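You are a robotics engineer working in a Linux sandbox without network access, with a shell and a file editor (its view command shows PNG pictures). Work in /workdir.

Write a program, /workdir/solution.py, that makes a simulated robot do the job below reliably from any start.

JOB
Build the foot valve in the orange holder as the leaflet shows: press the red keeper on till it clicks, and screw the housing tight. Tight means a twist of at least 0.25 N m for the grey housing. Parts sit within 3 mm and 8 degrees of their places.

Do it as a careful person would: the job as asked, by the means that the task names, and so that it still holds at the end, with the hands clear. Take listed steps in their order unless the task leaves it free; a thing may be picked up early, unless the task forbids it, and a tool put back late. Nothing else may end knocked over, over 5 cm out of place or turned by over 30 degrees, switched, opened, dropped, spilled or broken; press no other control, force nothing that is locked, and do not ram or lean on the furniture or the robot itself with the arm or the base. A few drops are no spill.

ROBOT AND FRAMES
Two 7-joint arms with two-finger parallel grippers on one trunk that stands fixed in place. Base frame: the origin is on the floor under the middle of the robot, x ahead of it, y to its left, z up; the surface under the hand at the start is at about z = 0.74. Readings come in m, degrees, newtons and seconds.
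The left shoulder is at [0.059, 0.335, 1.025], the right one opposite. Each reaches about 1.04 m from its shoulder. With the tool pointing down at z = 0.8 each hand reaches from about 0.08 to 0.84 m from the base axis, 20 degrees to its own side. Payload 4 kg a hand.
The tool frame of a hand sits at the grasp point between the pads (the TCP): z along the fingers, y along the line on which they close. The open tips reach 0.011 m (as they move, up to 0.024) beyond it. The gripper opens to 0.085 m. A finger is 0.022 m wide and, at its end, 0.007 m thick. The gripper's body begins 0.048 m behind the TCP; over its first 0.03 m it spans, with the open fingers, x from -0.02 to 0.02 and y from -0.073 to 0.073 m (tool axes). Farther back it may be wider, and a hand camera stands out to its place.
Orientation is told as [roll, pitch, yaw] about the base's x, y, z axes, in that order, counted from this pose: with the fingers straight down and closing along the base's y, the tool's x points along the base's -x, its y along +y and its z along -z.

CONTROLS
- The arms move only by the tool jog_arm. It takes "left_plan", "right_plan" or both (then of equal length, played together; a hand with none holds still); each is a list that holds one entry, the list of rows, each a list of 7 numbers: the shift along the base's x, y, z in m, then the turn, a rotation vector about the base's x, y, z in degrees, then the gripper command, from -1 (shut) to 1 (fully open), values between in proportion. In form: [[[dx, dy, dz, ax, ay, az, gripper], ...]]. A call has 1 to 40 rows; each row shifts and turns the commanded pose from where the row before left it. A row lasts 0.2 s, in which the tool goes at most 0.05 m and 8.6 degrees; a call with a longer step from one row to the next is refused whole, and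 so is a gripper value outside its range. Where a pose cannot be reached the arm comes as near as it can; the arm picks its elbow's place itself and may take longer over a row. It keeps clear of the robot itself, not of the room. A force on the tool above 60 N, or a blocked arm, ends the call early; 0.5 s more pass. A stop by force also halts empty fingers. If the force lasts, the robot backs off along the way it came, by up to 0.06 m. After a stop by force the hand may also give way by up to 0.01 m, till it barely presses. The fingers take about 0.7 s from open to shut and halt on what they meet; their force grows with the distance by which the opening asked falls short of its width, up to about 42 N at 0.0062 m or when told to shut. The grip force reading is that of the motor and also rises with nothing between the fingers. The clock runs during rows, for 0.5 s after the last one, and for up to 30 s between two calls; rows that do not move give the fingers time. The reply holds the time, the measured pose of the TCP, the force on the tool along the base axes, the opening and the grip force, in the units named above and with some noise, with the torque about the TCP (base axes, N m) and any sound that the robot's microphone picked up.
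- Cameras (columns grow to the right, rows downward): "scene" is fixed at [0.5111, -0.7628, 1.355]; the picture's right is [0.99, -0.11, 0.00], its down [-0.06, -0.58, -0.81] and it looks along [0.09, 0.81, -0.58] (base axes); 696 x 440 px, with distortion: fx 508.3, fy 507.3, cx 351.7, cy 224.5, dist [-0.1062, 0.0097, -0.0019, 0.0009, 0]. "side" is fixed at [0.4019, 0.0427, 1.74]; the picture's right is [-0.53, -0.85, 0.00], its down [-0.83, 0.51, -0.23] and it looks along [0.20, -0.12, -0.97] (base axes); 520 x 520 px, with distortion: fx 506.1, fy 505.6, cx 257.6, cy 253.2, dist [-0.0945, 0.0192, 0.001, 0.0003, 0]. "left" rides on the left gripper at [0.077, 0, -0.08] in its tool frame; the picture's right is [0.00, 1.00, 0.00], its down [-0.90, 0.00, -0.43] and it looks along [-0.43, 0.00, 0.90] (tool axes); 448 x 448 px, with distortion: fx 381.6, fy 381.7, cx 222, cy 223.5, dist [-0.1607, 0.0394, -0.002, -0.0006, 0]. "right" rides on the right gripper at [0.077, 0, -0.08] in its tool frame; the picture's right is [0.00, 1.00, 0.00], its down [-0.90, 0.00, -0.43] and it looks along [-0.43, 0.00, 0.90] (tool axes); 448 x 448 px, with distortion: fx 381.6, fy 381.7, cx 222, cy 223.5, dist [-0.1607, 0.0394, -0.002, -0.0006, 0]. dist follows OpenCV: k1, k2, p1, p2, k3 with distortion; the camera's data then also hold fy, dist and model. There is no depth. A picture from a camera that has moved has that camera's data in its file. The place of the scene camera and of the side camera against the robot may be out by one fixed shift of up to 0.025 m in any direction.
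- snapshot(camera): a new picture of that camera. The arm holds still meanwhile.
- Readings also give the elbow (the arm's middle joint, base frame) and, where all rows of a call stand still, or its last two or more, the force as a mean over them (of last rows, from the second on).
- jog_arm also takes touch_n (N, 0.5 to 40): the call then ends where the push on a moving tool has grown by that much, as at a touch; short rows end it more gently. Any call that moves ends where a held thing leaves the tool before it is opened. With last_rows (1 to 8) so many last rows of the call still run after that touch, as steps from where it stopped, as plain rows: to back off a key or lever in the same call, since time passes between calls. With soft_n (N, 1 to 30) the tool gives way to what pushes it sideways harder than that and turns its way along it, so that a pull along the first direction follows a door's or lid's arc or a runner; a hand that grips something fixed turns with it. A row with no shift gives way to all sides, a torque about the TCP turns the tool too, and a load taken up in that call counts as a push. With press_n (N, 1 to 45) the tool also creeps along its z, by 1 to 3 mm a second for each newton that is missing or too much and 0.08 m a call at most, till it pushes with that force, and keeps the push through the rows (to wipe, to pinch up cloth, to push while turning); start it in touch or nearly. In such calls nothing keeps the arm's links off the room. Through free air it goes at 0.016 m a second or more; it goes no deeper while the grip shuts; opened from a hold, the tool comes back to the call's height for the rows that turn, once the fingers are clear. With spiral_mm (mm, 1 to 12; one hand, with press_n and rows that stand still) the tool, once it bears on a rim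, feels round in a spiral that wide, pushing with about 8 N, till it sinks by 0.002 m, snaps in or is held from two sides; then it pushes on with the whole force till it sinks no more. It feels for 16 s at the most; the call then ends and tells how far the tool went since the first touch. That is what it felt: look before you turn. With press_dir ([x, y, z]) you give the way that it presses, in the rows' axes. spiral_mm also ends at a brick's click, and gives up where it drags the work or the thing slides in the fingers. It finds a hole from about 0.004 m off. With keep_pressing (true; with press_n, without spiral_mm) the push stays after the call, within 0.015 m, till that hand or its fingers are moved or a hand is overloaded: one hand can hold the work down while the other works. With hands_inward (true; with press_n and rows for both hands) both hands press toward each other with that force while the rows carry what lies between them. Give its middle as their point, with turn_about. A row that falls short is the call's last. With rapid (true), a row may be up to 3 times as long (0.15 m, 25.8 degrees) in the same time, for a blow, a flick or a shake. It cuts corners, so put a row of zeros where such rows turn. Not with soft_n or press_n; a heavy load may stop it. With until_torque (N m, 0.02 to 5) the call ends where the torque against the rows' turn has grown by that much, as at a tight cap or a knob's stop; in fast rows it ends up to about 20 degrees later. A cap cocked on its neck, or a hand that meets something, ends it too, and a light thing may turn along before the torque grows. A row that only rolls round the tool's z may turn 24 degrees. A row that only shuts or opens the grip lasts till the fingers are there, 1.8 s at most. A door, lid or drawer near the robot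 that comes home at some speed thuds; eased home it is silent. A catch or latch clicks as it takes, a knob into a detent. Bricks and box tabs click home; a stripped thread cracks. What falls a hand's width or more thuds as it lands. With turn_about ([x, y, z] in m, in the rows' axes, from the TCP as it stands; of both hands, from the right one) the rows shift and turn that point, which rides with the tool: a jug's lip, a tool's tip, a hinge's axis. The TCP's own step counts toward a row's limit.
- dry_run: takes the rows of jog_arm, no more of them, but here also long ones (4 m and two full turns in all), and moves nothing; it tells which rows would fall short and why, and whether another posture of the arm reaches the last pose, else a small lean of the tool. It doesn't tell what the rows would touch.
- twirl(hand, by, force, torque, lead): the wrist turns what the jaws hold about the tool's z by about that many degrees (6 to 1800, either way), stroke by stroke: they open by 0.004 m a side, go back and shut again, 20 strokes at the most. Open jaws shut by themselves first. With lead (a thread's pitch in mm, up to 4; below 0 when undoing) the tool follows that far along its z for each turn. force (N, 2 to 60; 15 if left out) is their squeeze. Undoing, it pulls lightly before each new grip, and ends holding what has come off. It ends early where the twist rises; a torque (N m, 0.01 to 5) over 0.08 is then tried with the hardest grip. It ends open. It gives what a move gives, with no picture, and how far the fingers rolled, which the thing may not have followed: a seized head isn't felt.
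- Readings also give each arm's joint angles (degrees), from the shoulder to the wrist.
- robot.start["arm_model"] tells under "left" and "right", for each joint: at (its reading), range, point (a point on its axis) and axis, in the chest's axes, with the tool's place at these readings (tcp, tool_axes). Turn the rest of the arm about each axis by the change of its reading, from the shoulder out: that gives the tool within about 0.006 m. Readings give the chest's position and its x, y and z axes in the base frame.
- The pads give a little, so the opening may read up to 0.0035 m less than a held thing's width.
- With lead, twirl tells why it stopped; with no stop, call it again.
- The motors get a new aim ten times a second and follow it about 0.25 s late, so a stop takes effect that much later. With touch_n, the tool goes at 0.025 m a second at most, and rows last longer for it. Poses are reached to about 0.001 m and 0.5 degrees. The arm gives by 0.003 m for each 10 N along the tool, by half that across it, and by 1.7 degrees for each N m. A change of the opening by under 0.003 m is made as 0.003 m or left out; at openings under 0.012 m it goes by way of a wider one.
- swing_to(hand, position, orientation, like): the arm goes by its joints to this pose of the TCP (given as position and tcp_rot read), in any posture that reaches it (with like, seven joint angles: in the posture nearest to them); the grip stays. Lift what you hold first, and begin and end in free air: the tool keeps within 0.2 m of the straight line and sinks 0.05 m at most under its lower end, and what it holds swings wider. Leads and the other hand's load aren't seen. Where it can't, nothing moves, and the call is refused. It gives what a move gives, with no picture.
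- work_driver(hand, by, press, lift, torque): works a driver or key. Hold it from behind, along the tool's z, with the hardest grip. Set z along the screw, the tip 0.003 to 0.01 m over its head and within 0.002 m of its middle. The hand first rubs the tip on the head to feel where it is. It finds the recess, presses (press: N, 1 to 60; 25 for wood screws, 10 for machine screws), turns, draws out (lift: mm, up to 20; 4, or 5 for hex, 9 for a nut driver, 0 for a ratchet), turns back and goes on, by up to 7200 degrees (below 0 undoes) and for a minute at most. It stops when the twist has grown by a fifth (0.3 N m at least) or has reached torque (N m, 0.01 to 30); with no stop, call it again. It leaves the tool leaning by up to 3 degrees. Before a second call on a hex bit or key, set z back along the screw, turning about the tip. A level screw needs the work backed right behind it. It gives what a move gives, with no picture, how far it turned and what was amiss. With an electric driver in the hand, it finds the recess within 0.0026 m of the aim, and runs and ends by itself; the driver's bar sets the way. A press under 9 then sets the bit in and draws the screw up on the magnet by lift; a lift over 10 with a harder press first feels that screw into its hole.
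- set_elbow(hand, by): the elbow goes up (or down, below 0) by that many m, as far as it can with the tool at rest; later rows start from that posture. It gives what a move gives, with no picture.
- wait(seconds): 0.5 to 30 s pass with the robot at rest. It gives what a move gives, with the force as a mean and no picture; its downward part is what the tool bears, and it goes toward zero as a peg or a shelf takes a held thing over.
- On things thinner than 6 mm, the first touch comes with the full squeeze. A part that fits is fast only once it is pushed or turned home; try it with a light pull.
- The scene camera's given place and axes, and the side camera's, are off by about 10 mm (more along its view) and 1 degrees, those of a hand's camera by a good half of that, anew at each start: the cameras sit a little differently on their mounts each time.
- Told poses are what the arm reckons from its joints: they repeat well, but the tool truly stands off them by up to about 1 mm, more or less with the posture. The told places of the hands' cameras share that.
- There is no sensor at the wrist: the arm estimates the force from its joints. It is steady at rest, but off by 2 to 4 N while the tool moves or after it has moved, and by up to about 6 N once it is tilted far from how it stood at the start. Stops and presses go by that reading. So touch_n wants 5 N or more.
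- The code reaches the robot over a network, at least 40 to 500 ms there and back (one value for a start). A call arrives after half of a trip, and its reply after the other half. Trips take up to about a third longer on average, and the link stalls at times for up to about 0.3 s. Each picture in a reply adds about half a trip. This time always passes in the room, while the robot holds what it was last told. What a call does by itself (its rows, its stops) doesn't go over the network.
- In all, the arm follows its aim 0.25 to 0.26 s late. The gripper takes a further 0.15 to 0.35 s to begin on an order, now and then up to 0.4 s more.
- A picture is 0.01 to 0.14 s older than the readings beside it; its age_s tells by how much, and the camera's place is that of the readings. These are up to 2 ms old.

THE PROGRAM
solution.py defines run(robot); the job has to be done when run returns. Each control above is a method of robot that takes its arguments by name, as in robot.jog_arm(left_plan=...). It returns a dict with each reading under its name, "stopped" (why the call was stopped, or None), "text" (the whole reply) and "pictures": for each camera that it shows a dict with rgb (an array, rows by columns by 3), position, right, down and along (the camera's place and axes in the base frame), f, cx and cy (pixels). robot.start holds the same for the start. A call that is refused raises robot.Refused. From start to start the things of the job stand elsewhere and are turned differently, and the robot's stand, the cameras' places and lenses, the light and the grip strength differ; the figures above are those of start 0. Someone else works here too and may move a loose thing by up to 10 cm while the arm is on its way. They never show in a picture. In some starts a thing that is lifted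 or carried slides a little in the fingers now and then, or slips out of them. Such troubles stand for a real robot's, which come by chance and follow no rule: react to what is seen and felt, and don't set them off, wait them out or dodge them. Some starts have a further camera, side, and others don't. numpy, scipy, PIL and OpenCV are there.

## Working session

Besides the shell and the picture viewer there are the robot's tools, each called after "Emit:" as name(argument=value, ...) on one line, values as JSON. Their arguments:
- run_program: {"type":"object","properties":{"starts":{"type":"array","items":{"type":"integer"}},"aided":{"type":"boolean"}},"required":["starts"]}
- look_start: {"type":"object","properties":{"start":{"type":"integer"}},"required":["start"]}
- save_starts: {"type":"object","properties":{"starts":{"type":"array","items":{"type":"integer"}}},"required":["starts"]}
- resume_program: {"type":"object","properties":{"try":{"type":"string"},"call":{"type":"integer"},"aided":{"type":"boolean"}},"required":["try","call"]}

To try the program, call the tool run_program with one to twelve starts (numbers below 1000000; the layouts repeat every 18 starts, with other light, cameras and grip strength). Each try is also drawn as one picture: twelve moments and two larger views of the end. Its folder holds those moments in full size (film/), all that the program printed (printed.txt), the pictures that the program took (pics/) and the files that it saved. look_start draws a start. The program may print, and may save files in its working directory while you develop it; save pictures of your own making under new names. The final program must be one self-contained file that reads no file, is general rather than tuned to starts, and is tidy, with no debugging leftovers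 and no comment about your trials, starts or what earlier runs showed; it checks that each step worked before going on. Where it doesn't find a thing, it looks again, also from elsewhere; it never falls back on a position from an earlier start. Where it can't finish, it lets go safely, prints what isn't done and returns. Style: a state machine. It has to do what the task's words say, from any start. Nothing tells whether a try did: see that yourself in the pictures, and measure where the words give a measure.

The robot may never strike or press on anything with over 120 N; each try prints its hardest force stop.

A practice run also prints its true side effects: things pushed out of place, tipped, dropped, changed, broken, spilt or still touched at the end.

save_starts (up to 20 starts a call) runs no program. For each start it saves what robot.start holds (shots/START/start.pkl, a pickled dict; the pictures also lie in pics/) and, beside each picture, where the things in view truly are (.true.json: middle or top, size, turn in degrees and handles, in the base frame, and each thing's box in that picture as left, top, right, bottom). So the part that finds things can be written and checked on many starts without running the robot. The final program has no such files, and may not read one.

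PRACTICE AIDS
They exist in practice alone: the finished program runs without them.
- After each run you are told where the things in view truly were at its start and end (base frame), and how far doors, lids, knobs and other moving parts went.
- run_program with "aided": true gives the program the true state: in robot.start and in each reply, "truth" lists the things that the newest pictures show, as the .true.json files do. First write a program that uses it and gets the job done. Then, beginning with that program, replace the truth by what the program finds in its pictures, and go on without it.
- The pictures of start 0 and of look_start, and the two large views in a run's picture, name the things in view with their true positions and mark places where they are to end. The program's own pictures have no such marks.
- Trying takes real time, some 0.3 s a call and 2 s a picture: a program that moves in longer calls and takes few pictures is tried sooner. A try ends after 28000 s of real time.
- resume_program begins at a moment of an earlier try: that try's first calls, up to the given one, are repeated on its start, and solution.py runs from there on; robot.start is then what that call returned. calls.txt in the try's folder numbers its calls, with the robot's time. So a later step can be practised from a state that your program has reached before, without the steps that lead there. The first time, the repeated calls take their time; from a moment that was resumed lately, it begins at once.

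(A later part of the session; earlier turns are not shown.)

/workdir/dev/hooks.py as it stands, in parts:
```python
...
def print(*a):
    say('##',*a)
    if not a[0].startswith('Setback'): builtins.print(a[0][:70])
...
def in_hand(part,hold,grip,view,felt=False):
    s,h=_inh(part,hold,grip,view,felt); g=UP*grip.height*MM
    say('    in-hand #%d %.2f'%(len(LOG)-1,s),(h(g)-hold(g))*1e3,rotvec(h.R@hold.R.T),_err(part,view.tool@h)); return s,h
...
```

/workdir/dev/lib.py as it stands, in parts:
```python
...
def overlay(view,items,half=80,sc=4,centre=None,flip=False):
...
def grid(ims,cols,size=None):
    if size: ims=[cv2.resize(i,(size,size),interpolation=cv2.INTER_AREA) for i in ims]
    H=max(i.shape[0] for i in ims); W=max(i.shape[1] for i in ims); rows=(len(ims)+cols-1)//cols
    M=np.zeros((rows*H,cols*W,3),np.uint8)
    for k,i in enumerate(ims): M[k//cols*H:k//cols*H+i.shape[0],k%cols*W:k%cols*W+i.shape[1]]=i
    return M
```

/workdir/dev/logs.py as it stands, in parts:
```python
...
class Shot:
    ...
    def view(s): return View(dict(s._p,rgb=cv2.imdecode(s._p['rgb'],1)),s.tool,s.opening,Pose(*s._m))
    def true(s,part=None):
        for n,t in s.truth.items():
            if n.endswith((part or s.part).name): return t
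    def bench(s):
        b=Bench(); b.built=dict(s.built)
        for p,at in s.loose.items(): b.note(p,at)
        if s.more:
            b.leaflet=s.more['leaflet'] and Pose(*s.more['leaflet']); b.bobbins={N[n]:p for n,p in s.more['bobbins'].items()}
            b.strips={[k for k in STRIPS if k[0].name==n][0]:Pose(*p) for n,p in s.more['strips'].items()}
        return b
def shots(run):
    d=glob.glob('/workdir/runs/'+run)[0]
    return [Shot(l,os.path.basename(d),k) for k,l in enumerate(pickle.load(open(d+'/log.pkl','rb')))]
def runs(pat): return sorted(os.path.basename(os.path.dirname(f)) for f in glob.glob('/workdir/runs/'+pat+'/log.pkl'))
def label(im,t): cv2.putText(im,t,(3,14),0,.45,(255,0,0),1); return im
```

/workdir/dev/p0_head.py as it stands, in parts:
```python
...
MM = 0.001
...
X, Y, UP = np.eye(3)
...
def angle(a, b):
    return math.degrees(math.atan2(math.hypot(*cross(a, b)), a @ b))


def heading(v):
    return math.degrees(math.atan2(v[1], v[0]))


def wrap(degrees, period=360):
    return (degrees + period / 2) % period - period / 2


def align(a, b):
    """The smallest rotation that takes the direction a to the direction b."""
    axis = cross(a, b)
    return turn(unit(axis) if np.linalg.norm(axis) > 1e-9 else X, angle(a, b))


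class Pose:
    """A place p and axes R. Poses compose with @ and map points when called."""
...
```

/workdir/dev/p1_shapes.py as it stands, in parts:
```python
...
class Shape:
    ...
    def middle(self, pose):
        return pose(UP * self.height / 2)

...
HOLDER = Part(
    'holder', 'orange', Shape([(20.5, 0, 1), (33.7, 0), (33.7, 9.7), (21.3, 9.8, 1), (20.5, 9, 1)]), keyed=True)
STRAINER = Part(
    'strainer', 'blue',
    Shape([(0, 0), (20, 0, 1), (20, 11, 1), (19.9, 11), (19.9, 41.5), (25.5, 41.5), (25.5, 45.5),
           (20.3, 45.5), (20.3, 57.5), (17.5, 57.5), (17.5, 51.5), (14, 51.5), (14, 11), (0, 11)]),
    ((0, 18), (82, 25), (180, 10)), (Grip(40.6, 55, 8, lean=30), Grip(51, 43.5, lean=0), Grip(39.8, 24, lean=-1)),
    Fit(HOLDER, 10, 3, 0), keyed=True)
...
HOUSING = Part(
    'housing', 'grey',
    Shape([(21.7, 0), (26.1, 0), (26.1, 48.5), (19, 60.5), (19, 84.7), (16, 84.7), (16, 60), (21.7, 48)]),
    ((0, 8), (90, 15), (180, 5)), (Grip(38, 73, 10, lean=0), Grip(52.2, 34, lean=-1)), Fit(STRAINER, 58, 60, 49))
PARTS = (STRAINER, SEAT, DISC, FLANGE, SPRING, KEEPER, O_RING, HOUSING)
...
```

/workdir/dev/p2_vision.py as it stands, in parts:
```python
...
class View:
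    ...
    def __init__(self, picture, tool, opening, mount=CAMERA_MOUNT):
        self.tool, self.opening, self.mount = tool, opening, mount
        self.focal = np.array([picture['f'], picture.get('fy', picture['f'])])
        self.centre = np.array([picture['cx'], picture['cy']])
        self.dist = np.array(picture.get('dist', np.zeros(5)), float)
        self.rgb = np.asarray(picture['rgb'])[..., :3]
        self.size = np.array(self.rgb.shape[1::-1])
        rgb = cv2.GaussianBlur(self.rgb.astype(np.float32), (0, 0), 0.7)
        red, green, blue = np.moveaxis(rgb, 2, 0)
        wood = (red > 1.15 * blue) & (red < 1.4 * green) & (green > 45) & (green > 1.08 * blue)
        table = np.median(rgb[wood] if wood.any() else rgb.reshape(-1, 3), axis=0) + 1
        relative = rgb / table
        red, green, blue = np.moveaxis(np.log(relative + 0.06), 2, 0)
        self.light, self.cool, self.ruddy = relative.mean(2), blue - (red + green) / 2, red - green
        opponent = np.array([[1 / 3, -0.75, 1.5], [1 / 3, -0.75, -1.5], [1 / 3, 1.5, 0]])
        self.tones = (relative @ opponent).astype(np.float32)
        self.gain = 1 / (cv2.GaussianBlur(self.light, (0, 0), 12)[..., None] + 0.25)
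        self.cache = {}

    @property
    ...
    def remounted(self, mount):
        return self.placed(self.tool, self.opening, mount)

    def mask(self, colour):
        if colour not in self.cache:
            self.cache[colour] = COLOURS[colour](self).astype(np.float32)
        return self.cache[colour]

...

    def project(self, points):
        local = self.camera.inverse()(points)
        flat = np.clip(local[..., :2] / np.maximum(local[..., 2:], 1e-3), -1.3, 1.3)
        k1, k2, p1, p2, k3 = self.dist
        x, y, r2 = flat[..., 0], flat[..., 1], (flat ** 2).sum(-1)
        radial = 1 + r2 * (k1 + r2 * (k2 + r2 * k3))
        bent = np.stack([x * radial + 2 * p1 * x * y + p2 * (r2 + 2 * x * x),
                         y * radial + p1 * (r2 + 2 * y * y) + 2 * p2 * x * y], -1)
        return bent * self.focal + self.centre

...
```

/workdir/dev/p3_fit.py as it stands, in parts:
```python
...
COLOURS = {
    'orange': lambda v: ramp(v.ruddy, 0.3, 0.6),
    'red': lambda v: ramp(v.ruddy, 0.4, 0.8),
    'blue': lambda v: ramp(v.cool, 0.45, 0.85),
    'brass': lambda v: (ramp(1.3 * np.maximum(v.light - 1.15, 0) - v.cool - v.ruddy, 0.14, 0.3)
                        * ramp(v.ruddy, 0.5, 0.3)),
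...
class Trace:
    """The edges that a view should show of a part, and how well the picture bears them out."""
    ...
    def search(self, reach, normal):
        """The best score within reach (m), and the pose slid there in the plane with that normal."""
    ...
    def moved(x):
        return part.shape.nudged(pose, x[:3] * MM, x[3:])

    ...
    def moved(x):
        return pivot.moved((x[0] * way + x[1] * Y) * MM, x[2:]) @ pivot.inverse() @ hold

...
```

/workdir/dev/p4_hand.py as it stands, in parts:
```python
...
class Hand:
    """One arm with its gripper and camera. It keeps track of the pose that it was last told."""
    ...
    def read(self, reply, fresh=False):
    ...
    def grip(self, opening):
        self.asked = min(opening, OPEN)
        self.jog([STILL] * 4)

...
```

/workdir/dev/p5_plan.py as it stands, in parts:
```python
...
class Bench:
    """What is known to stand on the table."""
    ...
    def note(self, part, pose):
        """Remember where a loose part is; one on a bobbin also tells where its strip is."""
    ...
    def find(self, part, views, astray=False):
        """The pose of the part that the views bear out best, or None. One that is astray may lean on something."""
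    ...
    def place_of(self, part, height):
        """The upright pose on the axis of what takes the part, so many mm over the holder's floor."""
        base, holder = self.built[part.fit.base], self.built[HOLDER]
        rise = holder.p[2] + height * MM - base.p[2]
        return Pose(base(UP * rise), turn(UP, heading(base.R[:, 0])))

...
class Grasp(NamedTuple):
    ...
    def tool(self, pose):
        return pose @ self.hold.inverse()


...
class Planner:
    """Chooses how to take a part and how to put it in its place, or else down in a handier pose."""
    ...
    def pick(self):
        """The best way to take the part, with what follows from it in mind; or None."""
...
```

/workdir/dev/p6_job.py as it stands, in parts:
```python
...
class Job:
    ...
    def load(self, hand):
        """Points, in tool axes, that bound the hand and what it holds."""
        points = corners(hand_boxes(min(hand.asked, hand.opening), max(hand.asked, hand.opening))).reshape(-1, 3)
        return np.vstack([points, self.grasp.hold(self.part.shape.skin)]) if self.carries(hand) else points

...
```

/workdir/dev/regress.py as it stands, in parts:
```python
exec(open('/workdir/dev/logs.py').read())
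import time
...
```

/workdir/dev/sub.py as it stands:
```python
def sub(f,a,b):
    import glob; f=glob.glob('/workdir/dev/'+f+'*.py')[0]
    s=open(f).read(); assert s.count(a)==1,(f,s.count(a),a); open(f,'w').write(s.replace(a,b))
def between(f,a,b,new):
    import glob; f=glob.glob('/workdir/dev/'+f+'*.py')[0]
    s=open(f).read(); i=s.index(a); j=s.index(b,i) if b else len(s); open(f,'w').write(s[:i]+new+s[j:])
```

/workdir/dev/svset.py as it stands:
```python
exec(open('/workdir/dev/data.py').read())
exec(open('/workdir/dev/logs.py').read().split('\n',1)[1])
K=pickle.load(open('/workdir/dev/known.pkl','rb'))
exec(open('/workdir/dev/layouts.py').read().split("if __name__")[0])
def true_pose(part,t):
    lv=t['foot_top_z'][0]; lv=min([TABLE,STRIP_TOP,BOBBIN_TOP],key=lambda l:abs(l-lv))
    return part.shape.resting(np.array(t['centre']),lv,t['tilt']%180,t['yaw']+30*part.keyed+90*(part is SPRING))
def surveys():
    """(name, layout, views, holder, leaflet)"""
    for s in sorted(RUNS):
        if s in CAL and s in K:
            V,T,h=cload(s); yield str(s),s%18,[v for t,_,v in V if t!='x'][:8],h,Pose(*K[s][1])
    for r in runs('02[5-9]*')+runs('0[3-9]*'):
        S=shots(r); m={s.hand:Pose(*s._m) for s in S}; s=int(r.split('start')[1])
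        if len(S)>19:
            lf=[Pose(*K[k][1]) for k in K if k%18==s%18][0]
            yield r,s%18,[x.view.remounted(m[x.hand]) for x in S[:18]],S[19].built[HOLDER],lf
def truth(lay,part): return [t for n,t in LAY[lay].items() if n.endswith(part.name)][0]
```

```bash
cd /workdir && for s in 200 203 204; do echo == $s; cat runs/030_start$s/trace.txt | cut -c1-200; cat runs/030_start$s/printed.txt; ls -la --time-style=full-iso runs/030_start$s | cut -c30-; ls runs/030_start$s/pics | wc -l; done; ls -la --time-style=full-iso runs/030_start20[125678]/{solution.py,trace.txt} | cut -c30-; free -m; dmesg 2>/dev/null | tail -5; cat /sys/fs/cgroup/memory.max /sys/fs/cgroup/memory.events /sys/fs/cgroup/memory.peak 2>/dev/null
```

```text
== 200
strainer/SURVEY call 0 t 0 cpu 0
    swing
    swing
strainer/CALIBRATE call 28 t 46 cpu 1
    holder [518.1  50.1 750. ] [ 5.3 -2.8 -2.6  0.1 -0.1 -0. ] [-7.2 -0.4  4.4 -0.1  0.1 -0.3]
strainer/TAKE_STOCK call 62 t 115 cpu 3
    find #17 keeper ('1.63', [683.0, -148.0, 764.0], 0) 
    find #17 strainer ('1.87', [667.0, 149.0, 769.0], 0) 
    find #17 flange ('1.69', [635.0, -49.0, 764.0], 0) 
    find #17 housing ('1.20', [491.0, -211.0, 766.0], 90) 
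    find #17 seat ('1.42', [346.0, -3.0, 764.0], 0) 
    find #17 disc ('1.60', [493.0, 186.0, 761.0], 0) 
    find #17 o-ring ('1.38', [517.0, 257.0, 761.0], 0) 

96 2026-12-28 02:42:23.176647972 +0000 .
96 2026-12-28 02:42:47.708649145 +0000 ..
96 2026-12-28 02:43:30.337344537 +0000 .link
96 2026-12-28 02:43:30.336662276 +0000 pics
 0 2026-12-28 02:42:22.799680958 +0000 printed.txt
83 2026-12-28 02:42:22.462326196 +0000 solution.py
19 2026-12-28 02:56:01.428687090 +0000 trace.txt
44
== 203
strainer/SURVEY call 0 t 0 cpu 0
    swing
    swing
strainer/CALIBRATE call 28 t 42 cpu 1
    holder [567.8  49.6 750. ] [-9.8  3.2  8.2 -0.5  0.2  0.2] [-0.2  4.3  3.5  0.3  0.6  0.4]
strainer/TAKE_STOCK call 62 t 106 cpu 3
    find #17 keeper ('1.71', [682.0, -159.0, 764.0], 0) 
    find #17 strainer ('1.86', [684.0, 29.0, 769.0], 0) 
    find #17 flange ('1.77', [646.0, -55.0, 764.0], 0) 
    find #17 housing ('1.20', [430.0, -33.0, 766.0], 90) 
    find #17 seat ('1.50', [570.0, -150.0, 764.0], 0) 
    find #17 disc ('1.48', [633.0, 168.0, 761.0], 0) 
    find #17 o-ring ('1.30', [678.0, 228.0, 761.0], 0) 

96 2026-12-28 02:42:37.604648662 +0000 .
96 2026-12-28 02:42:47.708649145 +0000 ..
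96 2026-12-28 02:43:40.316651660 +0000 .link
96 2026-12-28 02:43:40.305748751 +0000 pics
 0 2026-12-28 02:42:37.276430150 +0000 printed.txt
83 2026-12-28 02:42:36.964445705 +0000 solution.py
19 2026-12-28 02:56:14.388687709 +0000 trace.txt
44
== 204
strainer/SURVEY call 0 t 0 cpu 0
    swing
    swing
strainer/CALIBRATE call 28 t 40 cpu 1
    holder [667.6  49.8 750. ] [ 1.3 -0.7 -6.7  0.4  0.6  0.3] [ 4.4 -5.1 -7.7 -0.2 -0.1  0.3]
strainer/TAKE_STOCK call 63 t 104 cpu 3
    find #17 keeper ('1.64', [684.0, -166.0, 764.0], 0) 
    find #17 strainer ('1.84', [579.0, -14.0, 769.0], 0) 
    find #17 flange ('1.55', [708.0, -59.0, 764.0], 0) 
    find #17 housing ('1.39', [849.0, -9.0, 766.0], 90) 

96 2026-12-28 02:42:37.196648642 +0000 .
96 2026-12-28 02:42:47.708649145 +0000 ..
96 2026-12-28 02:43:38.776651586 +0000 .link
96 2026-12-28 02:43:38.767320969 +0000 pics
 0 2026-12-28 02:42:36.784648623 +0000 printed.txt
83 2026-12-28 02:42:36.411818712 +0000 solution.py
54 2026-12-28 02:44:46.184654809 +0000 trace.txt
44
3 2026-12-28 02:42:23.213896385 +0000 runs/030_start201/solution.py
2 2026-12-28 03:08:26.276722698 +0000 runs/030_start201/trace.txt
3 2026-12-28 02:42:36.132235325 +0000 runs/030_start202/solution.py
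0 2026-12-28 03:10:40.012729092 +0000 runs/030_start202/trace.txt
3 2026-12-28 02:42:36.700700262 +0000 runs/030_start205/solution.py
4 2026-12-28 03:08:15.664722191 +0000 runs/030_start205/trace.txt
3 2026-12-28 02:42:23.082722380 +0000 runs/030_start206/solution.py
9 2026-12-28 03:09:11.645628762 +0000 runs/030_start206/trace.txt
3 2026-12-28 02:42:22.690235275 +0000 runs/030_start207/solution.py
4 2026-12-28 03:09:19.244725230 +0000 runs/030_start207/trace.txt
3 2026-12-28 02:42:47.711648650 +0000 runs/030_start208/solution.py
7 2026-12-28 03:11:57.500732796 +0000 runs/030_start208/trace.txt
               total        used        free      shared  buff/cache   available
Mem:            3984         358        3516          13         335        3626
Swap:              0           0           0
```

```bash
cd /workdir && cat dev/regsv.py; cat > /tmp/m.py <<'E'
exec(open('/workdir/dev/logs.py').read())
import resource,time
def rss(): return resource.getrusage(resource.RUSAGE_SELF).ru_maxrss/1024
print('base',rss())
S=shots('030_start201'); print('log',rss())
b=Bench(); b.built={HOLDER:S[18].built[HOLDER]}; b.leaflet=S[18].bench().leaflet
m={s.hand:Pose(*s._m) for s in S[18:]}
views=[s.view.remounted(m[s.hand]) for s in S[:8]]; print('views',rss())
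t=time.process_time()
for part in sorted(PARTS,key=lambda p:list(COLOURS).index(p.colour)):
    pose=b.find(part,views); b.note(part,pose); print(part.name,np.round(pose.p*1e3,1),'%.0f MB %.1f s'%(rss(),time.process_time()-t))
class R: start=pickle.load(open(sorted(glob.glob('/workdir/shots/*/start.pkl'))[0],'rb'))
hands=[Hand(R,n) for n in ('left','right')]
for part in (STRAINER,HOUSING):
    b.built[STRAINER]=b.place_of(STRAINER,0); Planner(b,hands,part).pick(); print('plan %.0f MB %.1f s'%(rss(),time.process_time()-t))
E
python /tmp/m.py
```

```text
exec(open('dev/svset.py').read())
import time
for name,lay,views,h,lf in surveys():
    if len(sys.argv)>1 and not any(name.startswith(a) for a in sys.argv[1:]): continue
    b=Bench(); b.built[HOLDER]=h; b.leaflet=lf; out=[]; t0=time.time()
    for part in sorted(PARTS,key=lambda p:list(COLOURS).index(p.colour)):
        p=b.find(part,views); t=truth(lay,part)
        if not p: out.append(part.name+' NONE'); continue
        b.note(part,p); e=np.linalg.norm(part.shape.middle(p)-t['centre'])*1e3
        if e>4 or abs(angle(p.axis,UP)-t['tilt']%180)>10: out.append('%s e%.0f t%.0f %s %.2f'%(part.name,e,angle(p.axis,UP),(part.shape.middle(p)*1e3).astype(int),rating(part,p,views,b.cover(part))))
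    print(name,'%.0fs'%(time.time()-t0),out,flush=True)
base 86.05859375
log 105.71484375
views 171.89453125
keeper [ 583.4 -173.1  759. ] 207 MB 1.2 s
strainer [586.4 195.6 740. ] 236 MB 4.6 s
flange [649.7 -85.3 759. ] 291 MB 8.6 s
housing [483.9 -69.4 766.1] 343 MB 12.4 s
seat [ 502.8 -214.2  740. ] 398 MB 15.8 s
disc [694.3 212.  759. ] 435 MB 17.4 s
o-ring [698.1 286.8 759. ] 435 MB 18.4 s
spring [ 614.7 -277.4  740. ] 487 MB 22.1 s
plan 501 MB 23.8 s
plan 501 MB 28.2 s
```

```bash
cd /workdir && cat > /tmp/e.py <<'E'
exec(open('dev/sub.py').read())
sub('p2',"        self.cache = {}\n","")
between('p2',"    def mask(self, colour):","    def project",'''    @functools.lru_cache(maxsize=12)
    def mask(self, colour):
        return COLOURS[colour](self).astype(np.float32)

    @functools.lru_cache(maxsize=6)
    def slopes(self, colour, blur):
        """The change per pixel of the three tones and of the colour's mask, rightward and downward."""
        image = cv2.GaussianBlur(np.dstack([self.tones, self.mask(colour)]), (0, 0), blur - 0.4)
        scale = blur * np.dstack([self.gain] * 3 + [np.ones_like(self.gain)])
        return [scale * slope for slope in np.gradient(image, axis=(1, 0))]

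''')
E
python /tmp/e.py; python /tmp/m.py; grep -n "cache" dev/*.py | grep -v "^dev/p" | head; sed -n '/^strainer\/LOCATE/,/^seat\/LOCATE/p' runs/030_start207/trace.txt | cut -c1-170;  sed -n '/^keeper\/LOCATE/,/^o-ring\/LOCATE/p' runs/030_start206/trace.txt | cut -c1-170
```

```text
base 85.8046875
log 105.46484375
views 171.6171875
keeper [ 583.4 -173.1  759. ] 206 MB 1.2 s
strainer [586.4 195.6 740. ] 229 MB 4.7 s
flange [649.7 -85.3 759. ] 235 MB 8.6 s
housing [483.9 -69.4 766.1] 237 MB 12.4 s
seat [ 502.8 -214.2  740. ] 237 MB 15.9 s
disc [694.3 212.  759. ] 237 MB 17.4 s
o-ring [698.1 286.8 759. ] 237 MB 18.4 s
spring [ 614.7 -277.4  740. ] 237 MB 22.4 s
plan 249 MB 24.1 s
plan 249 MB 28.6 s
dev/logs.py:10:    @functools.cached_property
strainer/LOCATE call 62 t 107 cpu 23
    find #19 strainer ('1.67', [779.0, -117.0, 769.0], 0) err [-0.3  1.4 -0.3] tilt 0/0
strainer/PICK call 68 t 134 cpu 90
    plan right w 40.6  open 59 [208. -10.   0.] phi 10
    sink False went 16.2 of 16.2 side [ 0.5 -0.4]  F [-1.4 -0.4 -0.2]
    closed 41.3 force 18.8 calls 1
    in-hand #21 1.40 [0.  0.5 0. ] [ 0.  -0.6 -0.3] err [0.4 1.1 0.1] tilt 1/0
strainer/INSERT call 78 t 180 cpu 92
    in-hand #22 1.44 [ 0.1 -0.1  0.1] [-0.2 -0.6 -0.7] err [0.4 1.4 0.2] tilt 1/0
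    refine #22 holder 1.49 moved [-0.1  0.2 -0. ] at [-0.1  0.2 -0. ] tilt 0.0 
    sink True went 4.9 of 9.0 side [0.7 0. ] bottom 10.0 F [-2.4  0.8  0.5]
strainer/INSERT call 85 t 194 cpu 93
    in-hand #23 1.52 [-0.2  0.1 -0. ] [-0.1 -0.8 -0.3] err [ 0.6  0.4 -1. ] tilt 1/1
    refine #23 holder 1.48 moved [ 0.8 -0.  -0. ] at [ 0.8 -0.  -0. ] tilt 0.0 
    sink False went 5.7 of 9.0 side [0.7 0.5] bottom 9.2 F [-2.2  0.5  4.3]
    sink True went -3.0 of 9.0 side [0.4 0.4] bottom 9.0 F [-1.8  1.1  0.8]
strainer/INSERT call 93 t 208 cpu 93
    in-hand #24 1.50 [ 0.  -0.1  0. ] [-0.1 -0.7  0. ] err [-0.4  0.3 -0.5] tilt 1/1
    refine #24 holder 1.49 moved [-0.4 -0.  -0. ] at [-0.4 -0.  -0. ] tilt 0.0 
    sink False went 5.6 of 9.0 side [0.5 0.3] bottom 9.5 F [-0.9  1.1  2.1]
    sink True went -3.2 of 9.0 side [0.6 0.5] bottom 9.3 F [-0.6  1.1 -0.4]
strainer/INSERT call 101 t 221 cpu 94
strainer/SET_DOWN call 101 t 221 cpu 94
    in-hand #25 1.49 [-0.  0. -0.] [-0.  -0.3  0. ] err [-0.2 -0.  -0.4] tilt 4/2
    sink False went 6.2 of 10.0 side [0.4 0.5] bottom -10.1 F [-1.2  1.   5.9]
strainer/LOCATE call 109 t 235 cpu 94
    find #27 strainer ('1.58', [448.0, 40.0, 769.0], 0) err [-0.7  1.4 -0.3] tilt 0/0
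strainer/PICK call 115 t 240 cpu 104
    plan left w 40.6  open 59 [185.  -0.  -0.] phi 0
    sink False went 16.2 of 15.3 side [-0.2  0.9]  F [-1.9 -0.1  2.9]
    closed 40.3 force 18.6 calls 1
    in-hand #29 1.47 [-0.1 -0.4 -0.1] [ 0.2  0.  -0.3] err [ 0.1  1.  -0.4] tilt 0/0
strainer/INSERT call 127 t 275 cpu 106
    in-hand #30 1.50 [ 0.  -0.1  0. ] [-0.2 -0.   0. ] err [-0.9  1.  -0.2] tilt 0/0
    refine #30 holder 1.46 moved [-0.2  0.1  0. ] at [-0.2  0.1  0. ] tilt 0.0 
    sink False went 9.2 of 9.0 side [-0.2  0.1] bottom 5.7 F [1.3 2.  1.1]
    sink False went 6.0 of 9.0 side [ 0.1 -0.1] bottom -0.1 F [-1.4  1.4  6.7]
strainer/INSPECT call 136 t 293 cpu 106
    refine #32 strainer 1.79 moved [0.3 0.3 0.2] at [0.5 0.6 0.2] tilt 0.7 err [-0.  1. -0.] tilt 1/0
strainer/NEXT_PART call 142 t 298 cpu 107
seat/LOCATE call 142 t 298 cpu 107
keeper/LOCATE call 229 t 399 cpu 108
    find #55 keeper ('1.49', [697.0, -62.0, 764.0], 0) err [-1.  -0.  -0.3] tilt 0/0
keeper/PICK call 235 t 405 cpu 109
    plan left w 17.8  open 36 [150. -10.   0.] phi 10
    sink False went 19.3 of 19.1 side [-0.6 -0.2]  F [-1.2  0.8  1.9]
    closed 17.7 force 19.2 calls 1
    in-hand #57 1.11 [-0.  -0.1  0.1] [ 0. -4.  0.] err [ 0.   0.2 -0.7] tilt 4/0
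keeper/INSERT call 245 t 421 cpu 110
    in-hand #58 0.95 [-0.2 -0.  -0.2] [ 0.  -0.2  0.1] err [-1.3  0.2  0.9] tilt 0/4
    refine #58 seat 1.21 moved [ 0.9 -0.4  0. ] at [ 1.4 -1.4 52. ] tilt 0.5 err [ 0.8 -1.  -0.2] tilt 1/0
    sink True went 6.5 of 10.7 side [0.4 0.1] bottom 100.2 F [-0.3  1.4  2.7]
keeper/INSERT call 252 t 434 cpu 110
    in-hand #59 0.97 [-0.2  0.  -0. ] [ 0.  -0.2  0.1] err [-1.1  0.3 -0.1] tilt 0/4
    refine #59 seat 1.22 moved [ 0.6 -0.8  0. ] at [ 0.9 -1.9 52. ] tilt 0.7 err [ 0.4 -0.4 -0.2] tilt 1/0
    sink False went 6.3 of 10.2 side [ 0.7 -0.3] bottom 99.9 F [-0.5  1.1  5.9]
    sink False went -4.0 of 3.0 side [ 1.1 -0.5] bottom 99.9 F [-1.4  0.8 10.7]
keeper/INSERT call 260 t 445 cpu 111
    in-hand #60 0.97 [-0.2 -0.  -0. ] [ 0.  -0.   0.1] err [-1.   0.3 -0.7] tilt 0/4
    refine #60 seat 1.18 moved [ 0.2 -0.9  0. ] at [ 0.5 -2.  52. ] tilt 0.8 err [ 0.1 -0.4 -0.2] tilt 1/0
    sink False went 6.5 of 9.9 side [ 0.7 -0.2] bottom 99.5 F [-1.5  0.1  5.9]
    sink False went -3.2 of 3.0 side [ 1.2 -0.5] bottom 99.4 F [-1.3  0.7  9.4]
keeper/INSERT call 268 t 457 cpu 111
    in-hand #61 1.07 [-0.  0. -0.] [ 0.  -0.1  0.1] err [-1.6  0.4 -0.7] tilt 0/3
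    refine #61 seat 1.22 moved [ 0.1 -0.7  0. ] at [ 0.4 -1.8 52. ] tilt 0.7 err [-0.1 -1.3 -0.2] tilt 1/0
    sink False went 9.7 of 9.8 side [-0.3  0.1] bottom 96.2 F [-0.9  0.2  1.6]
    sink False went 1.0 of 3.0 side [-0.2  0.1] bottom 95.1 F [-1.4 -0.3  4. ]
keeper/INSPECT call 277 t 470 cpu 111
    refine #63 keeper 1.46 moved [-0.5  0.3 -1.1] at [-0.3 -0.4 94.9] tilt 1.0 err [-0.7  0.7 -1.4] tilt 1/0
keeper/CLICK call 283 t 475 cpu 111
    sink True went 8.6 of 14.0 side [0.2 0.1]  F [-0.4  0.4  3.1]
    heard snap
keeper/NEXT_PART call 291 t 489 cpu 111
o-ring/LOCATE call 291 t 489 cpu 111
```

```bash
cd /workdir && cat > /tmp/t.py <<'E'
exec(open('/workdir/dev/logs.py').read())
for run in runs('02[6-9]*')+runs('030*'):
    try: S=shots(run)
    except Exception as e: continue
    out=[]
    for s in S:
        if s.part is STRAINER and s.state=='INSERT' and s.hold and s.true():
            sc,h=in_hand(STRAINER,s.hold,s.grip,s.view,len(out)>0); p=s.tool@h; t=s.true()
            y=heading((align(p.axis,UP)@p.R)[:,0])
            out.append('%s y%.1f t%.1f/%s'%(s.hand[0],wrap(y-t['turn'],60),angle(p.axis,UP),t['tilt']))
            H=s.built[HOLDER]
    print(run,'holder yaw %.1f'%wrap(heading(H.R[:,0]),60),out)
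print(t)
E
python /tmp/t.py
```

```text
Traceback (most recent call last):
  File "/tmp/t.py", line 10, in <module>
    out.append('%s y%.1f t%.1f/%s'%(s.hand[0],wrap(y-t['turn'],60),angle(p.axis,UP),t['tilt']))
                                                     ~^^^^^^^^
KeyError: 'turn'
```

```bash
cd /workdir && python - <<'E'
exec(open('/workdir/dev/logs.py').read())
S=shots('030_start207'); print(S[22].true(), list(S[22].truth))
E
```

```text
{'name': 'blue strainer', 'centre': [0.563, 0.053, 0.809], 'size': [0.049, 0.049, 0.058], 'yaw': -56.0, 'tilt': 0, 'foot_top_z': [0.78, 0.839]} ['blue strainer', 'stemmed seat', 'rubber disc', 'brass flange', 'steel spring', 'black o-ring', 'red keeper', 'grey housing', 'long bobbin strip', 'short bobbin strip', 'foot valve leaflet']
```

```bash
cd /workdir && sed -i "s/t\['turn'\]/t['yaw']/" /tmp/t.py && python /tmp/t.py
```

```text
026_start0 holder yaw 0.2 ['l y-29.7 t0.4/0', 'l y-29.8 t1.7/1']
026_start1 holder yaw -0.0 ['r y29.9 t0.4/0']
026_start2 holder yaw 0.2 ['l y-29.7 t0.1/0']
026_start4 holder yaw 0.5 ['r y29.3 t0.1/0']
026_start5 holder yaw 0.1 ['l y-29.8 t0.2/0']
026_start6 holder yaw -0.0 ['l y-29.7 t0.2/0']
028_start0 holder yaw -0.0 ['l y-29.9 t0.3/0']
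028_start1 holder yaw 0.1 ['l y-29.3 t0.6/1']
028_start6 holder yaw 0.2 ['l y-29.9 t0.4/1']
028_start8 holder yaw 0.4 ['l y-29.9 t0.3/1']
029_start10 holder yaw 0.1 ['l y-29.7 t0.1/0']
029_start11 holder yaw 0.1 ['l y29.5 t0.3/0']
029_start12 holder yaw -0.0 ['l y30.0 t0.4/0']
029_start7 holder yaw 0.0 ['l y29.6 t0.4/0', 'l y30.0 t0.4/1', 'l y29.0 t0.5/0', 'l y-29.6 t0.3/0']
029_start8 holder yaw 0.1 ['l y29.9 t0.3/1']
029_start9 holder yaw 0.1 ['r y-29.5 t0.1/0', 'l y-27.0 t2.2/2', 'l y-26.0 t1.8/1', 'l y-25.5 t0.5/4', 'l y-25.1 t0.4/4', 'l y-26.1 t0.3/5', 'l y-26.0 t0.1/5', 'l y-28.0 t1.7/6', 'l y-28.7 t0.5/7', 'l y-29.8 t0.7/1']
030_start201 holder yaw -0.2 ['l y29.8 t0.1/0']
030_start202 holder yaw 0.1 ['l y29.9 t0.1/0']
030_start205 holder yaw 0.0 ['l y29.8 t0.1/0']
030_start206 holder yaw 0.5 ['l y-29.5 t0.2/0']
030_start207 holder yaw -0.4 ['r y-3.8 t1.0/0', 'r y-3.1 t1.0/1', 'r y-3.1 t1.1/1', 'l y29.7 t0.1/0']
030_start208 holder yaw -0.0 ['l y29.8 t0.3/0']
{'name': 'blue strainer', 'centre': [0.573, 0.051, 0.808], 'size': [0.049, 0.049, 0.058], 'yaw': -30.0, 'tilt': 0, 'foot_top_z': [0.779, 0.837]}
```

```bash
cd /workdir && cat > /tmp/t.py <<'E'
exec(open('/workdir/dev/logs.py').read())
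ims=[]
for run,ks in (('030_start207',(18,19,20,21,22)),('029_start9',(18,19,20,21,22)),('030_start201',(18,19,20,21,22))):
    S=shots(run)
    for k in ks:
        s=S[k]; t=s.true()
        p=s.tool@s.hold if s.hold else S[20].loose[STRAINER]
        y0=heading(p.R[:,0]); true=t['yaw']+30
        sc=[Trace(s.view,STRAINER,p.moved(0,UP*(true-y0+d))).search(MM,UP)[0] for d in range(-30,30,5)]
        print(run,k,s.state,'err %.1f'%wrap(y0-true,60),np.array(sc))
        ims.append(label(overlay(s.view,[(STRAINER.shape,p)],half=80 if not s.hold else 130,sc=2 if not s.hold else 160/130),'%s %d'%(run,k)))
cv2.imwrite('/tmp/a.png',grid(ims,5))
E
python /tmp/t.py
```

```text
030_start207 18 LOCATE err 26.0 [1.85 1.85 1.85 1.85 1.85 1.85 1.85 1.86 1.86 1.85 1.85 1.85]
030_start207 19 LOCATE err 26.0 [1.69 1.69 1.68 1.7  1.73 1.76 1.78 1.76 1.72 1.69 1.69 1.7 ]
030_start207 20 PICK err 26.0 [1.52 1.52 1.52 1.52 1.52 1.51 1.52 1.52 1.51 1.5  1.51 1.51]
030_start207 21 PICK err 25.5 [1.42 1.41 1.42 1.41 1.44 1.43 1.45 1.44 1.42 1.41 1.41 1.39]
030_start207 22 INSERT err 25.6 [1.44 1.43 1.46 1.46 1.48 1.48 1.52 1.49 1.45 1.44 1.43 1.43]
029_start9 18 LOCATE err 1.0 [1.79 1.79 1.79 1.79 1.79 1.78 1.78 1.78 1.78 1.78 1.79 1.79]
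029_start9 19 LOCATE err 1.0 [1.68 1.68 1.68 1.7  1.72 1.76 1.78 1.76 1.72 1.68 1.68 1.68]
029_start9 20 PICK err 1.0 [1.6  1.6  1.59 1.59 1.6  1.62 1.64 1.64 1.61 1.6  1.59 1.59]
029_start9 21 PICK err -1.0 [1.38 1.37 1.36 1.39 1.42 1.47 1.52 1.51 1.47 1.43 1.41 1.4 ]
029_start9 22 INSERT err 0.3 [1.47 1.45 1.45 1.48 1.51 1.55 1.61 1.59 1.54 1.52 1.49 1.48]
030_start201 18 LOCATE err -0.3 [1.6  1.6  1.6  1.6  1.63 1.66 1.67 1.65 1.62 1.62 1.62 1.61]
030_start201 19 LOCATE err -0.3 [1.53 1.54 1.56 1.59 1.63 1.66 1.65 1.63 1.59 1.58 1.57 1.55]
030_start201 20 PICK err -0.3 [1.48 1.48 1.47 1.47 1.5  1.54 1.57 1.54 1.51 1.5  1.49 1.49]
030_start201 21 PICK err -0.0 [1.34 1.32 1.33 1.38 1.42 1.48 1.51 1.46 1.42 1.36 1.35 1.34]
030_start201 22 INSERT err -0.3 [1.33 1.32 1.31 1.36 1.42 1.5  1.54 1.49 1.41 1.36 1.33 1.32]
```

View /tmp/a.png

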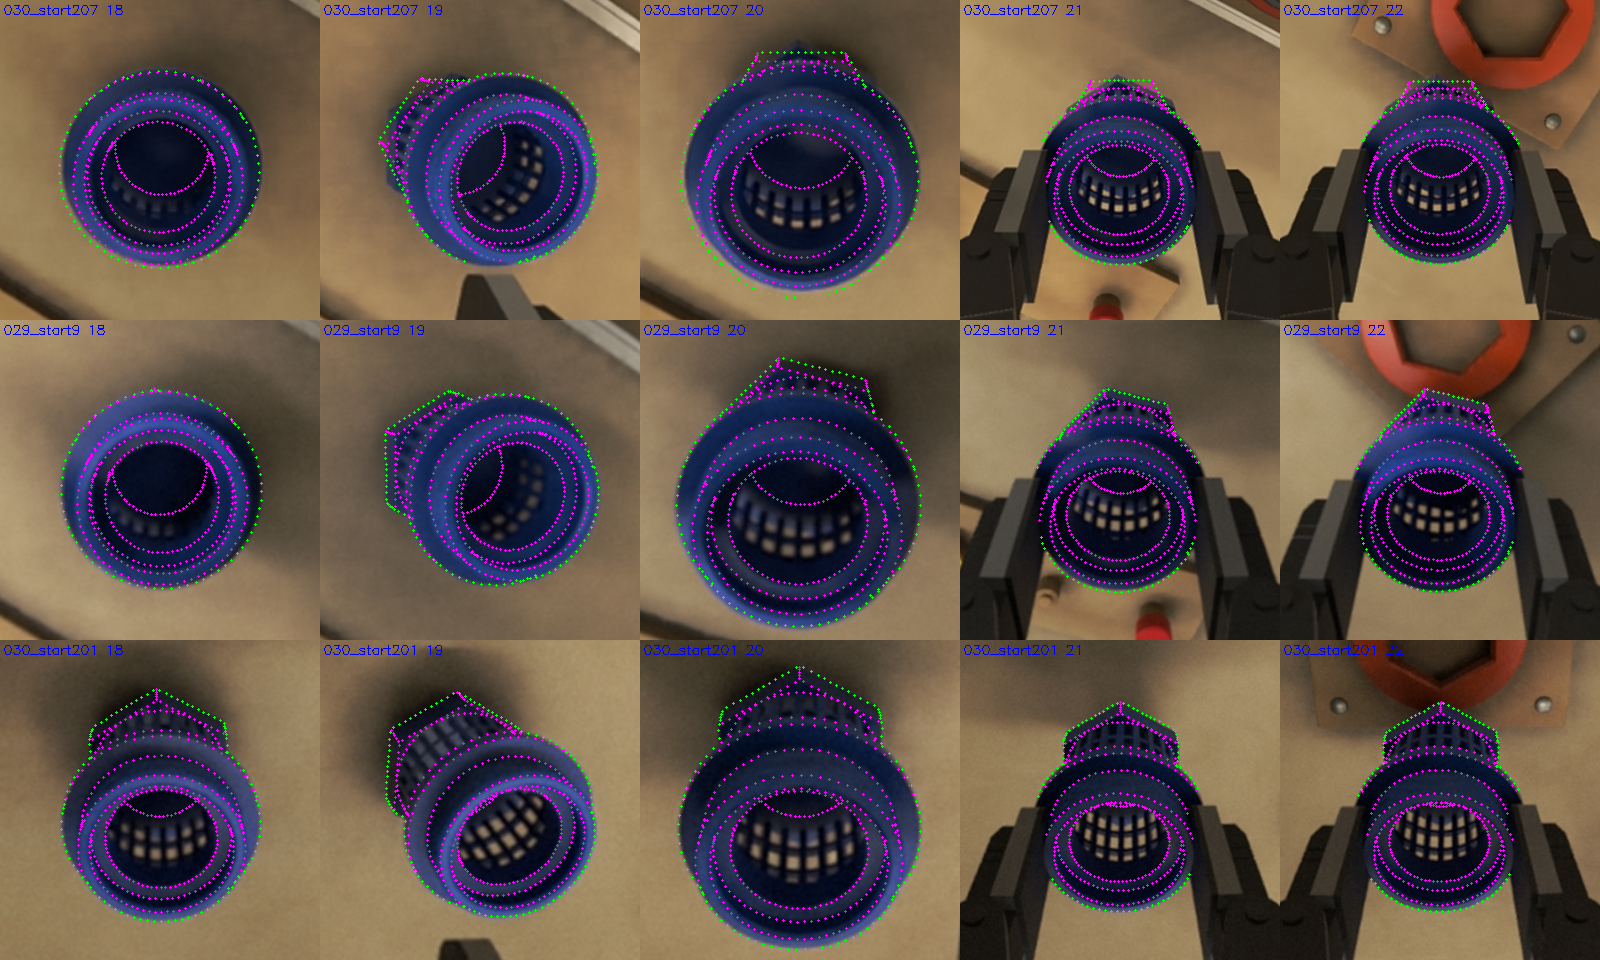

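```bash
cd /workdir && cat > dev/reghand.py <<'E'
exec(open('/workdir/dev/logs.py').read())
if len(sys.argv)>2: exec(open(sys.argv[2]).read())
rows=[]
for run in sum((runs(p) for p in sys.argv[1].split(',')),[]):
    try: S=shots(run)
    except Exception as e: continue
    prev=None
    for s in S:
        if s.hold and s.true() and s.state in('PICK','INSERT','SET_DOWN','RECOVER'):
            felt=prev is not None and prev.state=='INSERT' and s.state=='INSERT' and prev.part is s.part
            h0=prev.est if prev is not None and prev.part is s.part and prev.k==s.k-1 and not felt else s.hold
            sc,h=in_hand(s.part,h0,s.grip,s.view,felt); s.est=h; p=s.tool@h; t=s.true(); p0=s.tool@h0
            f=lambda p:(angle(p.axis,UP)-t['tilt']) if not s.part.reversible else min(angle(p.axis,UP),angle(-p.axis,UP))-min(t['tilt'],180-t['tilt'])
            e=(s.part.shape.middle(p)-t['centre'])*1e3
            rows.append((s.part.name,abs(f(p)),np.hypot(*e[:2]),abs(e[2])))
            if abs(f(p))>2.6 or np.hypot(*e[:2])>2.2 or sc<.7: print(run,s.k,s.tag,'w',s.grip.width,'%.2f'%sc,'tilt err %.1f (was %.1f)'%(f(p),f(p0)),e,'F' if felt else '')
            prev=s
        else: prev=None
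for n in N:
    a=np.array([r[1:] for r in rows if r[0]==n])
    if len(a): print(n,len(a),'rms tilt,xy,z',np.sqrt((a**2).mean(0)))
E
time python dev/reghand.py '028*,029*,030*' > /tmp/before.txt; cat /tmp/before.txt
```

```text
028_start0 61 spring/PICK w 12 0.63 tilt err 0.1 (was 0.0) [-1.39 -0.6   0.13] 
028_start0 62 spring/INSERT w 12 0.70 tilt err 0.2 (was 0.1) [-1.9  -0.26  0.02] 
028_start6 35 disc/PICK w 32 1.34 tilt err 3.0 (was 0.0) [-0.4  -0.56 -0.73] 
028_start6 36 disc/INSERT w 32 1.37 tilt err -2.8 (was -2.7) [ 0.29 -0.52 -0.46] 
029_start10 108 spring/PICK w 12 0.80 tilt err -8.1 (was -0.0) [1.37 0.44 0.43] 
029_start10 109 spring/INSERT w 12 0.76 tilt err -6.2 (was -7.9) [0.66 0.11 2.45] 
029_start10 110 spring/INSERT w 12 0.75 tilt err -5.7 (was -5.8) [1.23 0.63 2.08] F
029_start10 117 keeper/INSERT w 17.8 1.31 tilt err 7.9 (was 0.2) [ 0.33  1.13 -0.5 ] 
029_start10 135 o-ring/PICK w 49.6 0.15 tilt err 11.9 (was 11.9) [-0.4   1.65 87.32] 
029_start12 145 o-ring/PICK w 6.6 0.95 tilt err -0.3 (was -2.1) [ 2.58 -0.24  3.63] 
029_start12 146 o-ring/SET_DOWN w 6.6 1.13 tilt err -1.2 (was -2.3) [ 0.24 -3.02  2.29] 
029_start12 150 o-ring/PICK w 49.6 0.05 tilt err 1.7 (was 1.8) [-0.64 -0.83 29.41] 
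029_start12 154 o-ring/PICK w 49.6 0.62 tilt err -9.9 (was -4.5) [-0.49  2.21 -4.77] 
029_start12 155 o-ring/INSERT w 49.6 0.78 tilt err -8.4 (was -9.9) [-2.06  2.14 -4.8 ] 
029_start7 136 spring/INSERT w 12 1.27 tilt err 14.0 (was 0.0) [-0.4  -0.46  1.8 ] 
029_start9 33 strainer/INSERT w 40.6 1.65 tilt err -3.5 (was -3.8) [-0.88 -0.08  0.14] F
029_start9 34 strainer/INSERT w 40.6 1.69 tilt err -3.6 (was -3.7) [-1.21 -0.98  0.03] F
029_start9 35 strainer/INSERT w 40.6 1.65 tilt err -4.7 (was -4.7) [-1.73 -0.68  0.31] F
029_start9 36 strainer/INSERT w 40.6 1.66 tilt err -4.9 (was -4.9) [-1.67 -0.13 -0.14] F
029_start9 37 strainer/INSERT w 40.6 1.59 tilt err -4.3 (was -5.9) [-2.15 -1.26 -0.05] F
029_start9 38 strainer/INSERT w 40.6 1.61 tilt err -6.5 (was -6.8) [-2.24 -1.66 -0.39] F
029_start9 39 strainer/SET_DOWN w 40.6 1.58 tilt err -0.3 (was -0.2) [-2.27 -0.97 -0.97] 
030_start201 36 disc/INSERT w 32 1.35 tilt err -2.6 (was -2.9) [-0.69 -0.36  0.16] 
030_start201 57 keeper/INSERT w 17.8 1.05 tilt err 7.5 (was 0.2) [ 0.9   0.46 -0.01] 
030_start202 81 housing/PICK w 52.2 0.59 tilt err 0.4 (was -0.0) [1.4  3.03 1.08] 
030_start206 37 disc/INSERT w 32 1.31 tilt err -3.9 (was -3.8) [-1.3   0.19 -0.17] F
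030_start206 57 keeper/PICK w 17.8 1.11 tilt err 4.0 (was 0.0) [ 0.02  0.19 -0.69] 
030_start206 58 keeper/INSERT w 17.8 0.95 tilt err -3.8 (was -3.9) [-1.27  0.21  0.92] 
030_start206 59 keeper/INSERT w 17.8 0.97 tilt err -3.8 (was -3.8) [-1.09  0.32 -0.14] F
030_start206 60 keeper/INSERT w 17.8 0.97 tilt err -3.8 (was -3.7) [-1.03  0.26 -0.7 ] F
030_start206 61 keeper/INSERT w 17.8 1.07 tilt err -2.8 (was -2.8) [-1.57  0.45 -0.68] F
030_start206 74 housing/PICK w 52.2 0.64 tilt err 0.2 (was -0.1) [-3.35  1.29  1.14] 
030_start207 44 disc/INSERT w 32 1.40 tilt err -2.9 (was -2.8) [ 0.16  0.46 -0.72] 
030_start207 65 keeper/INSERT w 17.8 1.01 tilt err 8.2 (was 0.2) [ 0.12 -0.33 -0.05] 
030_start207 66 keeper/INSERT w 17.8 1.16 tilt err -7.6 (was -7.8) [-1.3   0.69 -1.12] F
030_start208 54 seat/INSERT w 6 0.29 tilt err -0.3 (was -0.9) [-0.36 -0.02  1.17] 
030_start208 68 disc/PICK w 32 1.39 tilt err 3.1 (was 0.0) [ 0.3   0.37 -0.29] 
030_start208 90 keeper/INSERT w 17.8 1.19 tilt err 0.2 (was 0.2) [-2.42 -0.08 -2.44] 
strainer 61 rms tilt,xy,z [1.58 1.05 0.6 ]
seat 38 rms tilt,xy,z [0.39 0.83 0.38]
disc 30 rms tilt,xy,z [2.23 0.85 0.57]
flange 28 rms tilt,xy,z [0.73 0.94 0.95]
spring 32 rms tilt,xy,z [3.27 1.08 0.81]
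keeper 37 rms tilt,xy,z [2.93 0.99 0.66]
o-ring 32 rms tilt,xy,z [ 3.22  1.29 16.36]
housing 57 rms tilt,xy,z [0.46 1.09 0.63]
real	1m4.828s
user	1m4.052s
sys	0m0.230s
```

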